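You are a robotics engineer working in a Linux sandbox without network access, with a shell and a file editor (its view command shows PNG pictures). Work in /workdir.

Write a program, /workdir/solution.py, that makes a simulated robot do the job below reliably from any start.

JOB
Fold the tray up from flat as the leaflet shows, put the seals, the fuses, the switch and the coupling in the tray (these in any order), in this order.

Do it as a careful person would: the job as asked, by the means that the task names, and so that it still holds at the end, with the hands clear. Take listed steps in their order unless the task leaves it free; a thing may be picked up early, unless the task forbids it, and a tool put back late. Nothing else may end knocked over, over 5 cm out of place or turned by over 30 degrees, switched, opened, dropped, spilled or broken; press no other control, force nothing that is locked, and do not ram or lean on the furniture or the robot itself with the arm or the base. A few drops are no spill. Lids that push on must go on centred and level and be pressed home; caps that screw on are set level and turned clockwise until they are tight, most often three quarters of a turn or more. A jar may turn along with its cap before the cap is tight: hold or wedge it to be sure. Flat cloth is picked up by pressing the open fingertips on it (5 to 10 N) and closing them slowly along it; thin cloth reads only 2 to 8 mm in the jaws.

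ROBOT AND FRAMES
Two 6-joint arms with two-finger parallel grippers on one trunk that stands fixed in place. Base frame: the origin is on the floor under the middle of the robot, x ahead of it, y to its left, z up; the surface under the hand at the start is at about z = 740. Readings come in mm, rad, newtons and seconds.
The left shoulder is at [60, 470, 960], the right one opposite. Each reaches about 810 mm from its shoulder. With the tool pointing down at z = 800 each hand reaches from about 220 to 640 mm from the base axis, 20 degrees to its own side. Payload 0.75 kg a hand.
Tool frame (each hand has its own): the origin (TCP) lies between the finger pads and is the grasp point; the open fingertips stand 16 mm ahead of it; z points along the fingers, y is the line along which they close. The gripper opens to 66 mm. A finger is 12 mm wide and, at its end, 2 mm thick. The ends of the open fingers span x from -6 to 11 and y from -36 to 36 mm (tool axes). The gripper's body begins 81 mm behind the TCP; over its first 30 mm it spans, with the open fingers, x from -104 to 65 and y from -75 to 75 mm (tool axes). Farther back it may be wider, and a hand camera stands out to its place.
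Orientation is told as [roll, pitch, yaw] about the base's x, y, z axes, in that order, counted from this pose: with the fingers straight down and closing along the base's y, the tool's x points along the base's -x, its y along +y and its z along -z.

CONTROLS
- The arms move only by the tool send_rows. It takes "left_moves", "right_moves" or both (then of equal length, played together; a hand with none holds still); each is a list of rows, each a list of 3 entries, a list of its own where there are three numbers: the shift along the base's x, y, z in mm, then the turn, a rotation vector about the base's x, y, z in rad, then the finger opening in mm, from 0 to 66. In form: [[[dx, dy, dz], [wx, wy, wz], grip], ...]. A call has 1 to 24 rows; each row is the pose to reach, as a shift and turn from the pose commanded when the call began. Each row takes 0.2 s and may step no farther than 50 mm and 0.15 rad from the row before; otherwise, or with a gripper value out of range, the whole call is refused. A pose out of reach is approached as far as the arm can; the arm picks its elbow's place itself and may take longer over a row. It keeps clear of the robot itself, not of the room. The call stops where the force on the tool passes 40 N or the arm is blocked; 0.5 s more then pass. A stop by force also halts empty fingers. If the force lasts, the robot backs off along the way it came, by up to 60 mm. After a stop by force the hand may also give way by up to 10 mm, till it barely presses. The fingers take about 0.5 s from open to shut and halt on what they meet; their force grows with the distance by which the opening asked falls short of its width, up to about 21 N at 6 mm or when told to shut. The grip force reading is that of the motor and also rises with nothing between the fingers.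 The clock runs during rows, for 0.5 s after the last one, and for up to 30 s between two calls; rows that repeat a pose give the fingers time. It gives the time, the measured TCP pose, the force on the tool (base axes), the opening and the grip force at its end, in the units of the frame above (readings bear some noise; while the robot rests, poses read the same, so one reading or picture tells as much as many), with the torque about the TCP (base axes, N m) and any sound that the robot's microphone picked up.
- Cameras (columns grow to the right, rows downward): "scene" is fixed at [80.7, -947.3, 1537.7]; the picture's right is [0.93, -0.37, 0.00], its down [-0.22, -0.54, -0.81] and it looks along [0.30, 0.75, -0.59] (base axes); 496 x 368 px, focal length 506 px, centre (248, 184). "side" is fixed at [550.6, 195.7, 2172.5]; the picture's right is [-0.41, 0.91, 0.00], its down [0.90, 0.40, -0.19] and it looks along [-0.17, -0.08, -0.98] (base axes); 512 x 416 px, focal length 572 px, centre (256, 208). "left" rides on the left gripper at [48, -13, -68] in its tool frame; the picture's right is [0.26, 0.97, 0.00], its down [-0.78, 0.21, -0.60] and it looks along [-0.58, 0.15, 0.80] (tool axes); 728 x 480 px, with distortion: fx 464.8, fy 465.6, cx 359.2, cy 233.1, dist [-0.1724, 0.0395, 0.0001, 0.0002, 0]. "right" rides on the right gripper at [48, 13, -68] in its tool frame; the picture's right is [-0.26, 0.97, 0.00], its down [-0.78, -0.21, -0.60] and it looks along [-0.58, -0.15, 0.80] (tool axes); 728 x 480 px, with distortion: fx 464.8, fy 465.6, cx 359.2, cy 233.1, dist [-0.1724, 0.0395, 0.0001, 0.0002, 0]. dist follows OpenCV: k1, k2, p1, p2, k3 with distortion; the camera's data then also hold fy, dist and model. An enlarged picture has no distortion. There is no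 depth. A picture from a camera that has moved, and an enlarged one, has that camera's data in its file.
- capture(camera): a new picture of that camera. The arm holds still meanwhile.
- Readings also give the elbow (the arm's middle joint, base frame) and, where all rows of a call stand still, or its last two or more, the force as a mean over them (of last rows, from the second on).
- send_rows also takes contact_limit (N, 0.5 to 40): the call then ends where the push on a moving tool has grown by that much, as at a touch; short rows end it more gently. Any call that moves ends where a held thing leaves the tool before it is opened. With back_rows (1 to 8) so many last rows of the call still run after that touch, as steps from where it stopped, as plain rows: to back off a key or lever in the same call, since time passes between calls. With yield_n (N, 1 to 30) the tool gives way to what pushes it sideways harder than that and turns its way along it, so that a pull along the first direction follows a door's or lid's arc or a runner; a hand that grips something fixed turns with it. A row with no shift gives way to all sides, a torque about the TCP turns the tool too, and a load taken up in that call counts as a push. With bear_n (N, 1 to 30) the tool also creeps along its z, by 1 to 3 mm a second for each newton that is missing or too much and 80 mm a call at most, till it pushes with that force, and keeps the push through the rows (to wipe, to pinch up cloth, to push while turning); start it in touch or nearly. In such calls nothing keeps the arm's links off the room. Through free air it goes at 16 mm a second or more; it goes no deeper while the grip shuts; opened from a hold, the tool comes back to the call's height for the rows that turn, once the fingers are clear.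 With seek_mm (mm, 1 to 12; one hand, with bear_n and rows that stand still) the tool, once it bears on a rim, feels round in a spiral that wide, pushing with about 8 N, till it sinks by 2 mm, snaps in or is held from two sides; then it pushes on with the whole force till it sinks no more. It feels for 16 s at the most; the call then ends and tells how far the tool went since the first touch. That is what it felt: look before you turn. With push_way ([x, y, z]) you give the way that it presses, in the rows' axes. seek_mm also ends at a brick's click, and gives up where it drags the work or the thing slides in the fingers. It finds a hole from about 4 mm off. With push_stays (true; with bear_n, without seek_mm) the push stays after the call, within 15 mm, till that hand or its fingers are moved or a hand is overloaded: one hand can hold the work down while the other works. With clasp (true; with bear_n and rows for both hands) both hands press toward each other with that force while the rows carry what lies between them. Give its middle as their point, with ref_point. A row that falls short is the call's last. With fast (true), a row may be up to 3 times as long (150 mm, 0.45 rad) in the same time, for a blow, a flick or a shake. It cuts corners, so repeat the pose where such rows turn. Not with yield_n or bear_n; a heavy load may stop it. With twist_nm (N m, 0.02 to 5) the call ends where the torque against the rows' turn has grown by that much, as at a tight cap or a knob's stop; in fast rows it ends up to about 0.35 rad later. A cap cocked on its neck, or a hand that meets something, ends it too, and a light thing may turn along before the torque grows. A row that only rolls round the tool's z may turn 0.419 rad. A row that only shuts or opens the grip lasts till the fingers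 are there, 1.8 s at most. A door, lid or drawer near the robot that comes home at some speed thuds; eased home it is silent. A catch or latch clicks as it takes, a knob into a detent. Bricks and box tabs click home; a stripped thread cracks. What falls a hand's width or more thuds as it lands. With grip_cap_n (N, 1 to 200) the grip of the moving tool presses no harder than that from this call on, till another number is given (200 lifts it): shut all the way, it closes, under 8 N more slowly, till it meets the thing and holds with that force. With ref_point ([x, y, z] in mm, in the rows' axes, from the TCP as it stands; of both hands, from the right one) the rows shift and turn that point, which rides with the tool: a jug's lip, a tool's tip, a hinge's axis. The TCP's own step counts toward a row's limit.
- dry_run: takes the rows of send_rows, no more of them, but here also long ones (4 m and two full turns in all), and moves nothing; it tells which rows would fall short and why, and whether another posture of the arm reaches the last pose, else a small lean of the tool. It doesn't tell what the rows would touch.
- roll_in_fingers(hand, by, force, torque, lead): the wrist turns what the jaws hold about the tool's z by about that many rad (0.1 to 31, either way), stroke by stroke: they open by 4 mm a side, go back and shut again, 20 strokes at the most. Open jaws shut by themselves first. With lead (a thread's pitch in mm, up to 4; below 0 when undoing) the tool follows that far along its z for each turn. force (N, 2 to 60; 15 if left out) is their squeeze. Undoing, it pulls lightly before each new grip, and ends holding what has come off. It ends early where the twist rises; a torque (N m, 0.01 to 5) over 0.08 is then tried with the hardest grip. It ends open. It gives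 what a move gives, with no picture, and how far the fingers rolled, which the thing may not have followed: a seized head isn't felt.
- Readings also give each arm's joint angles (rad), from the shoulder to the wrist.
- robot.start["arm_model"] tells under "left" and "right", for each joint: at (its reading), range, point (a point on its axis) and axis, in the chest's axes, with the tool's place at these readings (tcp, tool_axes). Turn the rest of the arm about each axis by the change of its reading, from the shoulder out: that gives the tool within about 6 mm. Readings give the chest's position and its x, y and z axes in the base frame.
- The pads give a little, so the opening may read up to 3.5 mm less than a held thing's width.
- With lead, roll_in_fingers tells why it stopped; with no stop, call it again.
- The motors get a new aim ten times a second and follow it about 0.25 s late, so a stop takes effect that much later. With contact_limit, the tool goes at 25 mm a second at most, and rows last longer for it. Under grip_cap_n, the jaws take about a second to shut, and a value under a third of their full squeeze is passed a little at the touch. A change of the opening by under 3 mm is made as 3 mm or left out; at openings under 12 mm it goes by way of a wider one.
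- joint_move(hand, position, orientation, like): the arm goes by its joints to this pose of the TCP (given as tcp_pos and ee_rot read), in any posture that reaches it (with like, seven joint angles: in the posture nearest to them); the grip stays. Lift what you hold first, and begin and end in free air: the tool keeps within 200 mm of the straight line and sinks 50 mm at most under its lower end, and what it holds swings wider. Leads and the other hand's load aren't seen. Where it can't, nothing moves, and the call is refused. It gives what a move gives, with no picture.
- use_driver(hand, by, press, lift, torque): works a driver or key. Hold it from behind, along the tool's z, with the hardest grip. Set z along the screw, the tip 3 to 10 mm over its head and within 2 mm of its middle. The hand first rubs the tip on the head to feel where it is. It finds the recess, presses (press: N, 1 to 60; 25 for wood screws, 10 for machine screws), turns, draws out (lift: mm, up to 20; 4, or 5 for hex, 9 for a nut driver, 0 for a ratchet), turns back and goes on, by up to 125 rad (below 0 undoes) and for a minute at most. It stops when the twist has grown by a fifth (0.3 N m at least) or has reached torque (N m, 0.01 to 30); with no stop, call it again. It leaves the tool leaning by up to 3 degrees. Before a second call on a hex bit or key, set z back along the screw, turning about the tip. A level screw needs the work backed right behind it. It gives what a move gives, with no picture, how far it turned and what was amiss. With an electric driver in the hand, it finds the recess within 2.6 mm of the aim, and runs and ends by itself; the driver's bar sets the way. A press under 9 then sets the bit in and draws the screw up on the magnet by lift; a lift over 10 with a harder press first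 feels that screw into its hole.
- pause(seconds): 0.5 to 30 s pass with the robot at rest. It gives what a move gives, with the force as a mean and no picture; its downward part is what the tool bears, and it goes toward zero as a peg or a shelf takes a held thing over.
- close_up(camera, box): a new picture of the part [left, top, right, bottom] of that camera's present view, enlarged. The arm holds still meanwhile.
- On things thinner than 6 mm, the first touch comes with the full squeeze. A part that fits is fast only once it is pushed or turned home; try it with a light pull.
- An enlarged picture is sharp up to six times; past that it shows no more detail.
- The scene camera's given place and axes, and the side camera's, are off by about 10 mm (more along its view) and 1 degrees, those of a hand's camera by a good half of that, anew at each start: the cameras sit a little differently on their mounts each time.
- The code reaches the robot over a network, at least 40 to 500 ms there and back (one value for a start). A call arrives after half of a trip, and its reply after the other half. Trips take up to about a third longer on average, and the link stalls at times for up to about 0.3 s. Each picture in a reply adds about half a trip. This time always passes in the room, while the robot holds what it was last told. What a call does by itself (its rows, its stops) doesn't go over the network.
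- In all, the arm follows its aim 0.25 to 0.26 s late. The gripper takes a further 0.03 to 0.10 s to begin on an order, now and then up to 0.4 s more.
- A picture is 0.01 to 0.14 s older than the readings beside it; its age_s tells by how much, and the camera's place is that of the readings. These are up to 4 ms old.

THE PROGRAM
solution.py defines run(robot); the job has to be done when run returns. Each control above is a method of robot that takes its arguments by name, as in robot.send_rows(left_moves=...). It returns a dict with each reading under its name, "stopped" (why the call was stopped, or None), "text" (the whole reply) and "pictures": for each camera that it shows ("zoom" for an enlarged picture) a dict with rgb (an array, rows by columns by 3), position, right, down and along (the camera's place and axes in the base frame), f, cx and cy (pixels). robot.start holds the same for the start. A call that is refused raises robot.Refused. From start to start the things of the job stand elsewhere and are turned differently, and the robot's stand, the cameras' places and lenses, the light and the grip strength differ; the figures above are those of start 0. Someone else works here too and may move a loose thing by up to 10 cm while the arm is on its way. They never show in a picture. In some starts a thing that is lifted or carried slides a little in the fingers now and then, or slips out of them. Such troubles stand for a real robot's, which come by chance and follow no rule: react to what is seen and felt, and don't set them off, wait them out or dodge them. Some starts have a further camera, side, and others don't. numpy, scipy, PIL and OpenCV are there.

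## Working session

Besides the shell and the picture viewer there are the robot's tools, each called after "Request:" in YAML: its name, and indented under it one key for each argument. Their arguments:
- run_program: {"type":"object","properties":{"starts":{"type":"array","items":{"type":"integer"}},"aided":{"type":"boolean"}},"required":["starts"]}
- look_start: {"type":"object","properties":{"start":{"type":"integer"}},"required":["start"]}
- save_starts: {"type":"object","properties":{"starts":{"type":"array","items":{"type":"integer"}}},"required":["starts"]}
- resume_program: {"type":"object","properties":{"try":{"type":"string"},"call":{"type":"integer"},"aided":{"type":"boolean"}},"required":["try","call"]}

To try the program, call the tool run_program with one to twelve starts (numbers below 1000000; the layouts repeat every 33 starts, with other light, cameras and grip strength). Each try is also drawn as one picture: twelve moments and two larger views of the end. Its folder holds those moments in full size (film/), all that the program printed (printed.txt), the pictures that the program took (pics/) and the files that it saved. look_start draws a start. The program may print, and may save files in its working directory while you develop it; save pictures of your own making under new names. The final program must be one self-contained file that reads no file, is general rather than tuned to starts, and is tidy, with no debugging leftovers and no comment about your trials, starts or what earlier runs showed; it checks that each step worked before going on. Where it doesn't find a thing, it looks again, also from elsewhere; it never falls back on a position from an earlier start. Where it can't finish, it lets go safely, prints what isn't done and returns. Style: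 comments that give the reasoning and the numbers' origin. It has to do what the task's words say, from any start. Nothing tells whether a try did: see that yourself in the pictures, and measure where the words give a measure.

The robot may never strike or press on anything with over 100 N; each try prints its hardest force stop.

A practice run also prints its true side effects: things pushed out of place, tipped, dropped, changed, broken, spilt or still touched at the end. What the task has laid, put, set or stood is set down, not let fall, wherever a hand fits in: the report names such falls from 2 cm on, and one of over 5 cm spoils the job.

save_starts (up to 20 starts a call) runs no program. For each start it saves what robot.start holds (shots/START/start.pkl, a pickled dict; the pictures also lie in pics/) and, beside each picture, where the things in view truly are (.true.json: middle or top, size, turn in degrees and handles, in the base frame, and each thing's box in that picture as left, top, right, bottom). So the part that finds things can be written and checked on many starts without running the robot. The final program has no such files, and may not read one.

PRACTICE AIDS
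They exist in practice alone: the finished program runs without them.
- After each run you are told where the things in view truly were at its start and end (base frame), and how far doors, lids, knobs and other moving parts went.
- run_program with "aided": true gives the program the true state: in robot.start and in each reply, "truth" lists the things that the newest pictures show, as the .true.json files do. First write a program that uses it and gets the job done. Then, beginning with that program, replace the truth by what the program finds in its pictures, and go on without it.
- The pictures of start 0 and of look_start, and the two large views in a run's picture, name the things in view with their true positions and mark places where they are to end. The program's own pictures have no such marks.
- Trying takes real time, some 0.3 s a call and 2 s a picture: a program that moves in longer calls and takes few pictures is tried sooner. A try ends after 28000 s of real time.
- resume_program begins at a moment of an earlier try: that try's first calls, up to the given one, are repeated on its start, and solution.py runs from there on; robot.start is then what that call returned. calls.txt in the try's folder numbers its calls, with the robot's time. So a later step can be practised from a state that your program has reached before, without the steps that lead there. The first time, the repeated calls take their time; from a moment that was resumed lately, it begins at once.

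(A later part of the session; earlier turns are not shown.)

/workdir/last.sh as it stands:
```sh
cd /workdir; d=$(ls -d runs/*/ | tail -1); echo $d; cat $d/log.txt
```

```bash
cd /workdir; sh last.sh
```

```text
runs/046_start1/
[379.3, 133.9, 767.4]
[379.3, 131.7, 814.2] [0.4, -0.9, 7.1] None ['t: 662.8', "left joints allow a turn about the tool's z of: [3.665, -2.269]"]
on bw=85.9 fw=85.9 lbe=89.6 liw=108.8 low=89.8 lwt=69.6 rbe=81.4 rfe=77.8
[379.4, 131.6, 814.0] [0.8, 0.7, 10.9] None ['t: 664.1', "left joints allow a turn about the tool's z of: [3.665, -2.269]"]
press bw=85.9 fw=85.9 lbe=89.6 liw=108.8 low=89.8 lwt=69.6 rbe=81.4 rfe=77.8
[379.3, 130.9, 813.6] [-1.4, 1.1, 18.6] None ['t: 665.5', "left joints allow a turn about the tool's z of: [3.665, -2.269]"]
press bw=85.9 fw=85.9 lbe=90.0 liw=109.6 low=90.5 lwt=68.7 rbe=81.4 rfe=77.8
[379.4, 130.9, 813.6] [-2.8, 3.5, 21.0] None ['t: 666.8', "left joints allow a turn about the tool's z of: [3.665, -2.269]"]
press bw=85.9 fw=85.9 lbe=90.1 liw=109.6 low=90.5 lwt=68.7 rbe=81.4 rfe=77.8
[379.5, 130.8, 813.6] [-5.1, 6.3, 26.3] None ['t: 668.1', "left joints allow a turn about the tool's z of: [3.665, -2.269]"]
press bw=85.9 fw=85.9 lbe=90.1 liw=109.6 low=90.6 lwt=68.6 rbe=81.4 rfe=77.8
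[379.6, 130.7, 813.6] [-3.3, 2.6, 30.4] None ['t: 669.4', "left joints allow a turn about the tool's z of: [3.665, -2.269]"]
press bw=85.9 fw=85.9 lbe=90.8 liw=109.6 low=90.6 lwt=68.6 rbe=81.4 rfe=77.8
[374.8, 136.9, 833.3] [-0.4, 1.0, -7.2] None ['t: 670.9', "left joints allow a turn about the tool's z of: [3.665, -2.269]"]
after bw=85.9 fw=85.9 lbe=89.6 liw=108.5 low=89.8 lwt=69.6 rbe=81.4 rfe=77.8
```

```bash
cd /workdir && ls src runs | head -80 && wc -l src/*.py *.py
```

```text
runs:
003_start7
004_start28
005_start28
006_start26
007_start13
007_start7
008_start28
009_start28
010_start28
011_start28
012_start28
013_start28
014_start28
015_start28
016_start28
017_start28
018_start28
019_start1
019_start26
019_start5
020_start1
021_start1
022_start1
023_start1
024_start1
025_start1
026_start1
027_start1
028_start1
029_start1
030_start1
031_start1
032_start1
034_start1
035_start1
036_start7
037_start1
038_start1
039_start1
040_start1
041_start1
042_start1
043_start1
044_start1
045_start1
046_start1

src:
10_math.py
20_arm.py
25_room.py
30_rig.py
35_tray.py
40_vision.py
60_fold.py
dev.py
   66 src/10_math.py
  119 src/20_arm.py
   45 src/25_room.py
  170 src/30_rig.py
   73 src/35_tray.py
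  144 src/40_vision.py
  347 src/60_fold.py
   83 src/dev.py
   22 a1.py
   16 a2.py
   26 a3.py
   18 a4.py
   27 a5.py
   12 a6.py
   18 a7.py
   14 a8.py
   11 e.py
   12 f1.py
   34 f2.py
   21 kin.py
   14 lay.py
   70 lib0.py
   40 mock.py
   12 mont.py
    9 off.py
   12 p1.py
   32 sk.py
   15 solution.py
   12 t.py
   14 top.py
   59 vis.py
 1567 total
```

```bash
cd /workdir && cat src/10_math.py src/20_arm.py src/25_room.py src/30_rig.py src/35_tray.py
```

```text
import itertools

import cv2
import numpy as np
from scipy.ndimage import map_coordinates
from scipy.optimize import least_squares
from scipy.spatial.transform import Rotation

# ---------------------------------------------------------------- geometry

TABLE = 740.0
UP = np.array([0.0, 0.0, 1.0])
FINGERS_DOWN = np.diag([-1.0, 1.0, -1.0])  # the tool's axes at roll = pitch = yaw = 0
rad, deg, norm = np.radians, np.degrees, np.linalg.norm


class Failed(Exception):
    """A step could not be done."""


class Slipped(Failed):
    """The robot stopped because what the jaws held has left them."""


def vec(*v):
    return np.array(v, float)


def unit(v):
    return np.asarray(v, float) / norm(v)


def turn(rotvec):
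    return cv2.Rodrigues(np.asarray(rotvec, float))[0]


def rotvec(R):
    return Rotation.from_matrix(R).as_rotvec()


def rot_x(a):
    c, s = np.cos(a), np.sin(a)
    return np.array([[1, 0, 0], [0, c, -s], [0, s, c]])


def rot_y(a):
    c, s = np.cos(a), np.sin(a)
    return np.array([[c, 0, s], [0, 1, 0], [-s, 0, c]])


def rot_z(a):
    c, s = np.cos(a), np.sin(a)
    return np.array([[c, -s, 0], [s, c, 0], [0, 0, 1]])


def wrap(a, period=2 * np.pi):
    return (a + period / 2) % period - period / 2


def tool_axes(along, x_hint):
    """Tool orientation whose fingers point `along` and whose x is nearest to `x_hint`."""
    z = unit(along)
    x = unit(np.asarray(x_hint, float) - z * (z @ x_hint))
    return np.column_stack([x, np.cross(z, x), z])


# ---------------------------------------------------------------- the arms

# Link sizes as robot.start["arm_model"] gives them; the fingertips stand 16 mm ahead of the TCP.
ELBOW = vec(59.55, 0, 300)
UPPER_ARM, ELBOW_BEND = norm(ELBOW), np.arctan2(ELBOW[0], ELBOW[2])
FOREARM, HAND, TIP = 300.0, 199.7, 16.0
JOINT_LOW = vec(-3.0, -1.75, 0.45, -2.2, 0.2, -3.0)    # ranges, less a stretched elbow or wrist
JOINT_HIGH = vec(3.0, 1.15, 3.05, 2.2, 2.14, 3.0)
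STIFFNESS = vec(145, 200, 360, 55, 110, 30) * 1000     # N mm per rad, from pressing on the bench


class Pose:
    """Where a hand is to be: the point `at` (tool axes, from the middle of the fingertips) goes to
    `point`; `push` is the force (N) that it is to put on what it touches there."""

    def __init__(self, point, R, gap=0.0, at=(0, 0, 0), push=(0, 0, 0)):
        self.R, self.gap, self.at = R, float(np.clip(gap, 0, 66)), vec(*at)
        self.point, self.push = vec(*point), vec(*push)

    @property
    def tip(self):
        return self.point - self.R @ self.at

    def but(self, shift=(0, 0, 0), gap=None, push=None):
        return Pose(self.point + shift, self.R, self.gap if gap is None else gap, self.at,
                    self.push if push is None else push)

    def toward(self, other, t):
        start = self.tip + self.R @ other.at
        return Pose(start + t * (other.point - start), turn(t * rotvec(other.R @ self.R.T)) @ self.R,
                    self.gap + t * (other.gap - self.gap), other.at, self.push + t * (other.push - self.push))


class Arm:
    """One arm: its kinematics, its calibration and what its motors were last told."""

    def __init__(self, name):
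        self.name = name
        self.side = 1 if name == "left" else -1
        self.shoulder = vec(60, 470 * self.side, 960)
        # Errors found by calibration: joint zeros (6), the hand camera's shift and turn on its
        # mount (3 + 3), and the shift and turn of the whole arm (3 + 3).
        self.errors = np.zeros(18)
        self.q = self.aim = self.told = self.goal = self.lag = None
        self.gap = 66.0

    def forward(self, q):
        """TCP and tool axes as the robot itself reckons them from joint angles."""
        m = -self.side
        R = rot_z(m * q[0]) @ rot_y(q[1])
        p = self.shoulder + R @ ELBOW
        R = R @ rot_y(q[2])
        p = p + R[:, 2] * FOREARM
        R = R @ rot_z(m * q[3]) @ rot_y(q[4]) @ rot_z(m * q[5])
        return p + R[:, 2] * HAND, R

    def inverse(self, p, R):
        """Joint angles for a TCP pose (elbow up, wrist bent down), or None."""
        m = -self.side
        w = p - R[:, 2] * HAND - self.shoulder
        c = (w @ w - UPPER_ARM ** 2 - FOREARM ** 2) / (2 * UPPER_ARM * FOREARM)
        if abs(c) > 1:
            return None
        bend, azimuth = np.arccos(c), np.arctan2(w[1], w[0])
        lean = np.arctan2(np.hypot(w[0], w[1]), w[2]) - np.arctan2(FOREARM * np.sin(bend), UPPER_ARM + FOREARM * c)
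        M = (rot_z(azimuth) @ rot_y(lean + bend)).T @ R
        return vec(m * azimuth, lean - ELBOW_BEND, bend + ELBOW_BEND, m * np.arctan2(M[1, 2], M[0, 2]),
                   np.arccos(np.clip(M[2, 2], -1, 1)), m * np.arctan2(M[2, 1], -M[2, 0]))

    def true_tool(self, q=None, errors=None):
        """Where the middle of the fingertips truly is, and the tool's true axes."""
        e = self.errors if errors is None else errors
        p, R = self.forward((self.q if q is None else q) + e[:6])
        B = turn(e[15:18])
        return self.shoulder + e[12:15] + B @ (p + R[:, 2] * TIP - self.shoulder), B @ R

    def joints_for(self, pose):
        """Joint readings at which the hand truly has this pose, or None if it is out of reach."""
        e = self.errors
        B = turn(-e[15:18])
        R = B @ pose.R
        q = self.inverse(self.shoulder + B @ (pose.tip - e[12:15] - self.shoulder) - R[:, 2] * TIP, R)
        if q is None or (q < JOINT_LOW).any() or (q > JOINT_HIGH).any():
            return None
        return q - e[:6]

    def where(self, at=(0, 0, 0)):
        tip, R = self.true_tool()
        return tip + R @ at

    def slack(self, q):
        """How far the aim must lead each joint to move it backward and forward. Friction makes this
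        dead band; at shoulder and elbow it is lopsided, as gravity helps one way."""
        reach = np.sin(q[1] + ELBOW_BEND)
        return (vec(-3.3, -22.6 - 33 * reach, -12.5, -3.5, -4, -3.5) / 1000,
                vec(3.3, 2.1 - 7 * reach, 2.1, 3.5, 4.5, 3.5) / 1000)

    def give(self, q, pose):
        """How far the aim must lie beyond each joint for the hand to push with pose.push."""
        if not pose.push.any():
            return np.zeros(6)
        points = [p + R @ (pose.at + TIP * UP) for p, R in map(self.forward, q + np.vstack([np.zeros(6), 1e-5 * np.eye(6)]))]
        return (np.array(points[1:]) - points[0]) / 1e-5 @ pose.push / STIFFNESS

    def aims_along(self, poses):
        """Motor aims that take the joints through these poses in spite of their friction."""
        aims, q, lag, give = [], self.goal_q, self.lag, self.give(self.goal_q, self.goal)
        for pose in poses:
            new = self.joints_for(pose)
            if new is None:
                raise Failed(f"the {self.name} hand can't reach {pose.tip.round()}")
            # The lead swings over to the other side of the band within 1/12 of the band's width.
            new_give = self.give(new, pose)
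            lag = np.clip(lag + 12 * (new - q + new_give - give), *self.slack(new))
            q, give = new, new_give
            aims.append((q + lag + give, pose, q, lag))
        return aims


# ---------------------------------------------------------------- clearance

# A hand as balls (x, y, z, radius; tool axes from the fingertips): the rail, the bracket that stands
# out to x = -104, the hand camera, the body up to the wrist.
HAND_BALLS = np.array([(0, y, -113, 20) for y in (-57, -28, 28, 57)]
                      + [(-85, 0, -122, 28), (-45, 0, -122, 28), (48, 0, -100, 24),
                         (0, 0, -140, 42), (0, 0, -180, 35), (0, 0, -216, 35)], float)
DECK = vec(182, 835)  # the robot's own deck reaches to this x and z


def arm_balls(arm, q, gap, errors=None):
    """Middles and radii of balls that fill a hand and its forearm; the first six are the fingers."""
    tip, R = arm.true_tool(q, errors)
    fingers = [(3, s * (gap / 2 + 0.2 * d), -d, 5 + 0.2 * d) for s in (1, -1) for d in (25, 50, 75)]
    balls = np.vstack([fingers, HAND_BALLS])
    middles = tip + balls[:, :3] @ R.T
    elbow = arm.shoulder + rot_z(-arm.side * q[0]) @ rot_y(q[1]) @ ELBOW
    forearm = middles[-1] + np.outer((0.2, 0.4, 0.6, 0.8), elbow - middles[-1])
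    return np.vstack([middles, forearm]), np.r_[balls[:, 3], [32] * 4]


def ball_gap(a, b):
    return (norm(a[0][:, None] - b[0], axis=2) - a[1][:, None] - b[1]).min()


def deck_gap(balls):
    middles, radii = balls
    return (np.hypot(np.maximum(middles[:, 0] - DECK[0], 0), np.maximum(middles[:, 2] - DECK[1], 0)) - radii).min()


class Room:
    """What the hands keep clear of: bench, deck, leaflet and the loose parts."""

    def __init__(self):
        self.leaflet = None   # middle of its lower edge, and its axes: along that edge, up the sheet, out of it
        self.parts = {}

    def gap(self, balls):
        middles, radii = balls
        gaps = [middles[6:, 2] - radii[6:] - TABLE, deck_gap(balls)]
        if self.leaflet is not None:
            p = (middles - self.leaflet[0]) @ self.leaflet[1]
            gaps.append(norm(p - np.clip(p, (-210, 0, -150), (210, 297, 0)), axis=1) - radii)
        gaps += [part.distance(middles) - radii for part in self.parts.values()]
        return min(g.min() for g in gaps)
GLIDE_STEP = vec(0.07, 0.06, 0.07, 0.12, 0.1, 0.13)  # rad a row
AMPLE = 20.0                                        # mm of clearance past which more is no better


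def rest_pose(arm):
    return Pose((310, 330 * arm.side, 910), rot_z(-0.5 * arm.side) @ FINGERS_DOWN, 66)


class Rig:
    """The robot, moved in true coordinates."""

    def __init__(self, robot):
        self.robot = robot
        self.left, self.right = self.arms = Arm("left"), Arm("right")
        self.heard, self.room = [], Room()
        self.read(robot.start)

    def read(self, reply):
        self.reply = reply
        for arm in self.arms:
            # The TCP reading is less noisy than the joints' own.
            R = Rotation.from_euler("xyz", reply[arm.name + "_ee_rot"]).as_matrix() @ FINGERS_DOWN
            joints = np.delete(reply[arm.name + "_joint angles"], 2)
            q = arm.inverse(vec(*reply[arm.name + "_tcp_pos"]), R)
            arm.q = q if q is not None and abs(q - joints).max() < 0.02 else joints
            arm.gap = reply[arm.name + "_finger_gap"]
            arm.force = vec(*reply[arm.name + "_wrist_force"])
        return reply

    def jump(self, arm, pose):
        """Move by the joints through free air. This also makes the motors' aim known exactly."""
        q = arm.joints_for(pose)
        if q is None:
            raise Failed(f"the {arm.name} hand can't reach {pose.tip.round()}")
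        p, R = arm.forward(q)
        self.read(self.robot.joint_move(hand=arm.name, position=p.tolist(), like=np.insert(q, 2, 0).tolist(),
                                        orientation=Rotation.from_matrix(R @ FINGERS_DOWN).as_euler("xyz").tolist()))
        self.resync(arm, q, pose.gap if arm.goal is None else arm.goal.gap)

    def resync(self, arm, aim, gap):
        """Go on from where the arm has truly got to."""
        arm.aim, arm.goal_q, arm.lag = aim, arm.q, np.clip(aim - arm.q, *arm.slack(arm.q))
        arm.goal = Pose(*arm.true_tool(), gap)

    def move(self, ways, step=25.0, **options):
        """Take each arm through its list of poses, `step` mm a row; the n-th poses are reached
        together. Returns why the robot stopped short, or None."""
        ways = {arm: way if isinstance(way, list) else [way] for arm, way in ways.items()}
        fine = {arm: [] for arm in ways}
        for i in range(max(map(len, ways.values()))):
            legs = {arm: (fine[arm][-1] if fine[arm] else arm.goal, way[min(i, len(way) - 1)])
                    for arm, way in ways.items()}
            # A turn counts as the arc that it makes 220 mm out, about the hand's length.
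            size = max(max(norm(b.tip - a.tip), 220 * norm(rotvec(b.R @ a.R.T))) for a, b in legs.values())
            n = max(1, int(np.ceil(size / step - 1e-6)))
            for arm, (a, b) in legs.items():
                fine[arm] += [a.toward(b, k / n) for k in range(1, n + 1)]
        return self.play({arm: arm.aims_along(poses) for arm, poses in fine.items()}, **options)

    def glide(self, goals):
        """Take hands through free air to their poses, evenly in the joints."""
        ways = {}
        for arm, pose in goals.items():
            q = arm.joints_for(pose)
            if q is None:
                raise Failed(f"the {arm.name} hand can't reach {pose.tip.round()}")
            ways[arm] = arm.goal_q, q
        n = max(2, int(np.ceil(max(abs((b - a) / GLIDE_STEP).max() for a, b in ways.values()))))
        return self.play({arm: arm.aims_along([Pose(*arm.true_tool(a + (b - a) * k / n), goals[arm].gap) for k in range(1, n)]
                                              + [goals[arm]]) for arm, (a, b) in ways.items()})

    def play(self, aims, **options):
        rows = []
        last = {arm: arm.aim for arm in aims}
        for i in range(len(next(iter(aims.values())))):
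            parts = 1  # a row may step 50 mm and 0.15 rad at most
            for arm in aims:
                (p, R), (p2, R2) = arm.forward(last[arm]), arm.forward(aims[arm][i][0])
                parts = max(parts, int(max(norm(p2 - p) / 45, norm(rotvec(R2 @ R.T)) / 0.14)) + 1)
            rows += [{arm: (last[arm] + (aims[arm][i][0] - last[arm]) * k / parts, *aims[arm][i][1:]) for arm in aims}
                     for k in range(1, parts + 1)]
            last = {arm: aims[arm][i][0] for arm in aims}
        for i in range(0, len(rows), 24):
            batch, moves = rows[i:i + 24], {}
            for arm in aims:
                p0, R0 = arm.forward(arm.aim)
                moves[arm.name + "_moves"] = [[(p - p0).tolist(), rotvec(R @ R0.T).tolist(), row[arm][1].gap]
                                              for row in batch for p, R in [arm.forward(row[arm][0])]]
            reply = self.read(self.robot.send_rows(**moves, **options))
            self.heard.append(reply["text"])
            for arm in aims:
                arm.aim, arm.goal, arm.goal_q, arm.lag = batch[-1][arm]
            if reply["stopped"]:
                raise (Slipped if "left the tool" in reply["stopped"] else Failed)(reply["stopped"])

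    def settle(self, arm, within=0.7, tries=3, axes=(0, 1, 2)):
        """Nudge a hand in free air till it is where it was sent."""
        for _ in range(tries):
            if norm((arm.where(arm.goal.at) - arm.goal.point)[list(axes)]) < within:
                break
            miss = arm.goal_q - arm.q
            low, high = arm.slack(arm.q)
            # A joint that has to go on is led by what it lacks; one that has to go back crosses the band.
            lead = arm.aim - arm.q
            lag = np.where(miss > 0, np.maximum(lead, high), np.minimum(lead, low))
            lag = np.where(abs(miss) < 0.0008, arm.aim - arm.goal_q, lag)
            self.play({arm: [(arm.goal_q + lag, arm.goal, arm.goal_q, lag)]})

    def other(self, arm):
        return self.right if arm is self.left else self.left

    def sweep(self, stroke):
        """The balls that an arm fills in a stroke, and its least clearance (mm) from the room, from the
        card and from the ends of its reach. None if a pose is out of reach or a joint would have to unwind."""
        arm = stroke.arm
        joints = [arm.joints_for(pose) for pose in stroke.keys]
        if any(q is None for q in joints) or abs(np.diff(joints, axis=0)).max() > 2:
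            return None
        balls = [arm_balls(arm, q, pose.gap) for q, pose in zip(joints, stroke.keys)]
        spare = min(min(self.room.gap(b), 600 - norm(b[0][15] - arm.shoulder), 100 * (q[4] - 0.15),
                        100 * (JOINT_HIGH - q).min() + 5, 100 * (q - JOINT_LOW)[[0, 1, 3, 5]].min() + 5)
                    for b, q in zip(balls, joints))
        # The robot cuts a move short where the motors' aim, as it reckons it, comes near the deck.
        spare = min([spare] + [deck_gap(arm_balls(arm, q + arm.give(q, pose), pose.gap, np.zeros(18))) - 4
                               for q, pose in zip(joints, stroke.keys)])
        first = 6 if stroke.touches else 0
        for (middles, radii), card in zip(balls, stroke.card):
            if len(card):
                spare = min(spare, 4 + ball_gap((middles[first:], radii[first:]), (card, 0)))
        return (np.vstack([b[0] for b in balls]), np.concatenate([b[1] for b in balls])), spare

    def choose(self, *option_lists, beside=None):
        """From each list of strokes (one list a hand) take the one that has most clearance and least
        cost; `beside` is a hand that stays where it is. Returns the score and the strokes."""
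        lists = []
        for options in option_lists:
            swept = [(stroke, self.sweep(stroke)) for stroke in options]
            lists.append([(stroke, s[0], min(s[1], AMPLE)) for stroke, s in swept if s and s[1] > 0])
        if beside:
            lists.append([(None, arm_balls(beside, beside.goal_q, beside.goal.gap), AMPLE)])
        best = -np.inf, None
        for picks in itertools.product(*lists):
            spare, cost = min(p[2] for p in picks), sum(p[0].cost for p in picks if p[0])
            if len(picks) == 2 and spare - cost > best[0]:
                spare = min(spare, ball_gap(picks[0][1], picks[1][1]))
            if spare > 0 and spare - cost > best[0]:
                best = spare - cost, [p[0] for p in picks if p[0]]
        return best

    def travel(self, arm, pose):
        """Take a hand through free air to a pose, round its own side if the direct way is too close."""
        other = self.other(arm)
        fixed = arm_balls(other, other.goal_q, other.goal.gap)

        def spare(way):
            joints = [arm.goal_q] + [arm.joints_for(p) for p in way]
            if any(q is None for q in joints):
                return -np.inf
            balls = [arm_balls(arm, a + (b - a) * t, 66) for a, b in zip(joints, joints[1:]) for t in np.arange(1, 10) / 10]
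            return min(min(self.room.gap(b), ball_gap(b, fixed), b[0][:6, 2].min() - TABLE - 65, 12) for b in balls)
        aside = vec(-25, 110 * arm.side, 30)
        ways = [[pose], [pose.but(aside), pose], [arm.goal.but(aside), pose], [arm.goal.but(aside), pose.but(aside), pose],
                [arm.goal.but(aside), rest_pose(arm), pose.but(aside), pose], [rest_pose(arm), pose]]
        for stop in max(ways, key=spare):
            self.glide({arm: stop})

    def look(self, camera):
        return View(self.robot.capture(camera=camera)["pictures"][camera], self, camera)


# ---------------------------------------------------------------- the tray

# Tray frame: origin on the bench under the middle of the floor, y along the tray, x across it, away
# from the robot. Sizes are measured in rectified pictures of the flat blank.
CARD = 3.0
HALF_WIDTH, HALF_LENGTH, WALL_EDGE = 66.5, 108.2, 119.3
EAR_CREASE, TOP_CREASE, INNER_CREASE, INNER_EDGE = 105.0, 161.4, 168.2, 219.0
SIGNS = (1, -1)

# Each panel: the panel that it hangs on, a point of the crease, and the way out from it when flat.
CREASES = {}
for s in SIGNS:
    CREASES["wall", s] = None, vec(s * HALF_WIDTH, 0, CARD / 2), vec(s, 0, 0)
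    CREASES["outer", s] = None, vec(0, s * HALF_LENGTH, CARD / 2), vec(0, s, 0)
    CREASES["top", s] = ("outer", s), vec(0, s * TOP_CREASE, CARD / 2), vec(0, s, 0)
    CREASES["inner", s] = ("top", s), vec(0, s * INNER_CREASE, CARD / 2), vec(0, s, 0)
    for end in SIGNS:
        CREASES["ear", s, end] = ("wall", s), vec(0, end * EAR_CREASE, CARD / 2), vec(0, end, 0)

# The panels' corners in the flat blank.
SHAPES = {None: vec((66.5, -108.2), (66.5, 108.2), (-66.5, 108.2), (-66.5, -108.2))}
for s in SIGNS:
    SHAPES["wall", s] = vec((66.5, -105.5), (119.3, -105.5), (119.3, 105.5), (66.5, 105.5)) * (s, 1)
    SHAPES["outer", s] = vec((68, 108.2), (68, 161.4), (-68, 161.4), (-68, 108.2)) * (1, s)
    SHAPES["top", s] = vec((64, 161.4), (64, 168.2), (-64, 168.2), (-64, 161.4)) * (1, s)
    SHAPES["inner", s] = vec((64, 168.2), (61, 219), (-61, 219), (-64, 168.2)) * (1, s)
    for end in SIGNS:
        SHAPES["ear", s, end] = vec((117.3, 105), (114.8, 142.3), (101.6, 167.4), (73.5, 167.4), (69.8, 163.5), (69.8, 105)) * (s, end)
RIMS = {name: np.array([(*(a + (b - a) * t), CARD / 2) for a, b in zip(corners, np.roll(corners, -1, 0))
                        for t in np.arange(0, 1, 14 / max(14, norm(b - a)))]) for name, corners in SHAPES.items()}


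class Frame:
    """The tray's place on the bench, and the angle by which each panel is folded."""

    def __init__(self, x, y, yaw, folds=None):
        self.numbers, self.yaw = vec(x, y, yaw), yaw
        self.origin, self.R = vec(x, y, TABLE), rot_z(yaw)
        self.folds = dict(folds or dict.fromkeys(CREASES, 0.0))

    def at(self, *p):
        return self.origin + np.asarray(p[0] if len(p) == 1 else p, float) @ self.R.T

    def way(self, *v):
        return np.asarray(v[0] if len(v) == 1 else v, float) @ self.R.T

    def local(self, p):
        return (p - self.origin) @ self.R

    def folded(self, degrees):
        return Frame(*self.numbers, {**self.folds, **{panel: rad(a) for panel, a in degrees.items()}})

    def panel(self, name):
        """Turn and shift that take a panel from the flat blank to its place in the base frame."""
        if name is None:
            return self.R, self.origin
        parent, crease, out = CREASES[name]
        R, shift = self.panel(parent)
        fold = turn(np.cross(out, UP) * self.folds[name])
        return R @ fold, shift + R @ (crease - fold @ crease)

    def on(self, name, *p):
        """Where a point of the flat blank is now."""
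        R, shift = self.panel(name)
        return shift + np.asarray(p[0] if len(p) == 1 else p, float) @ R.T

    def hand(self, along, x_hint):
        return tool_axes(self.way(along), self.way(x_hint))

    def card_points(self, changes=({},)):
        """Points along the rims of all panels that stand off the bench, as the tray goes through these changes."""
        points = np.vstack([self.folded(change).on(name, RIMS[name]) for change in changes for name in CREASES])
        return points[points[:, 2] > TABLE + 8]
```

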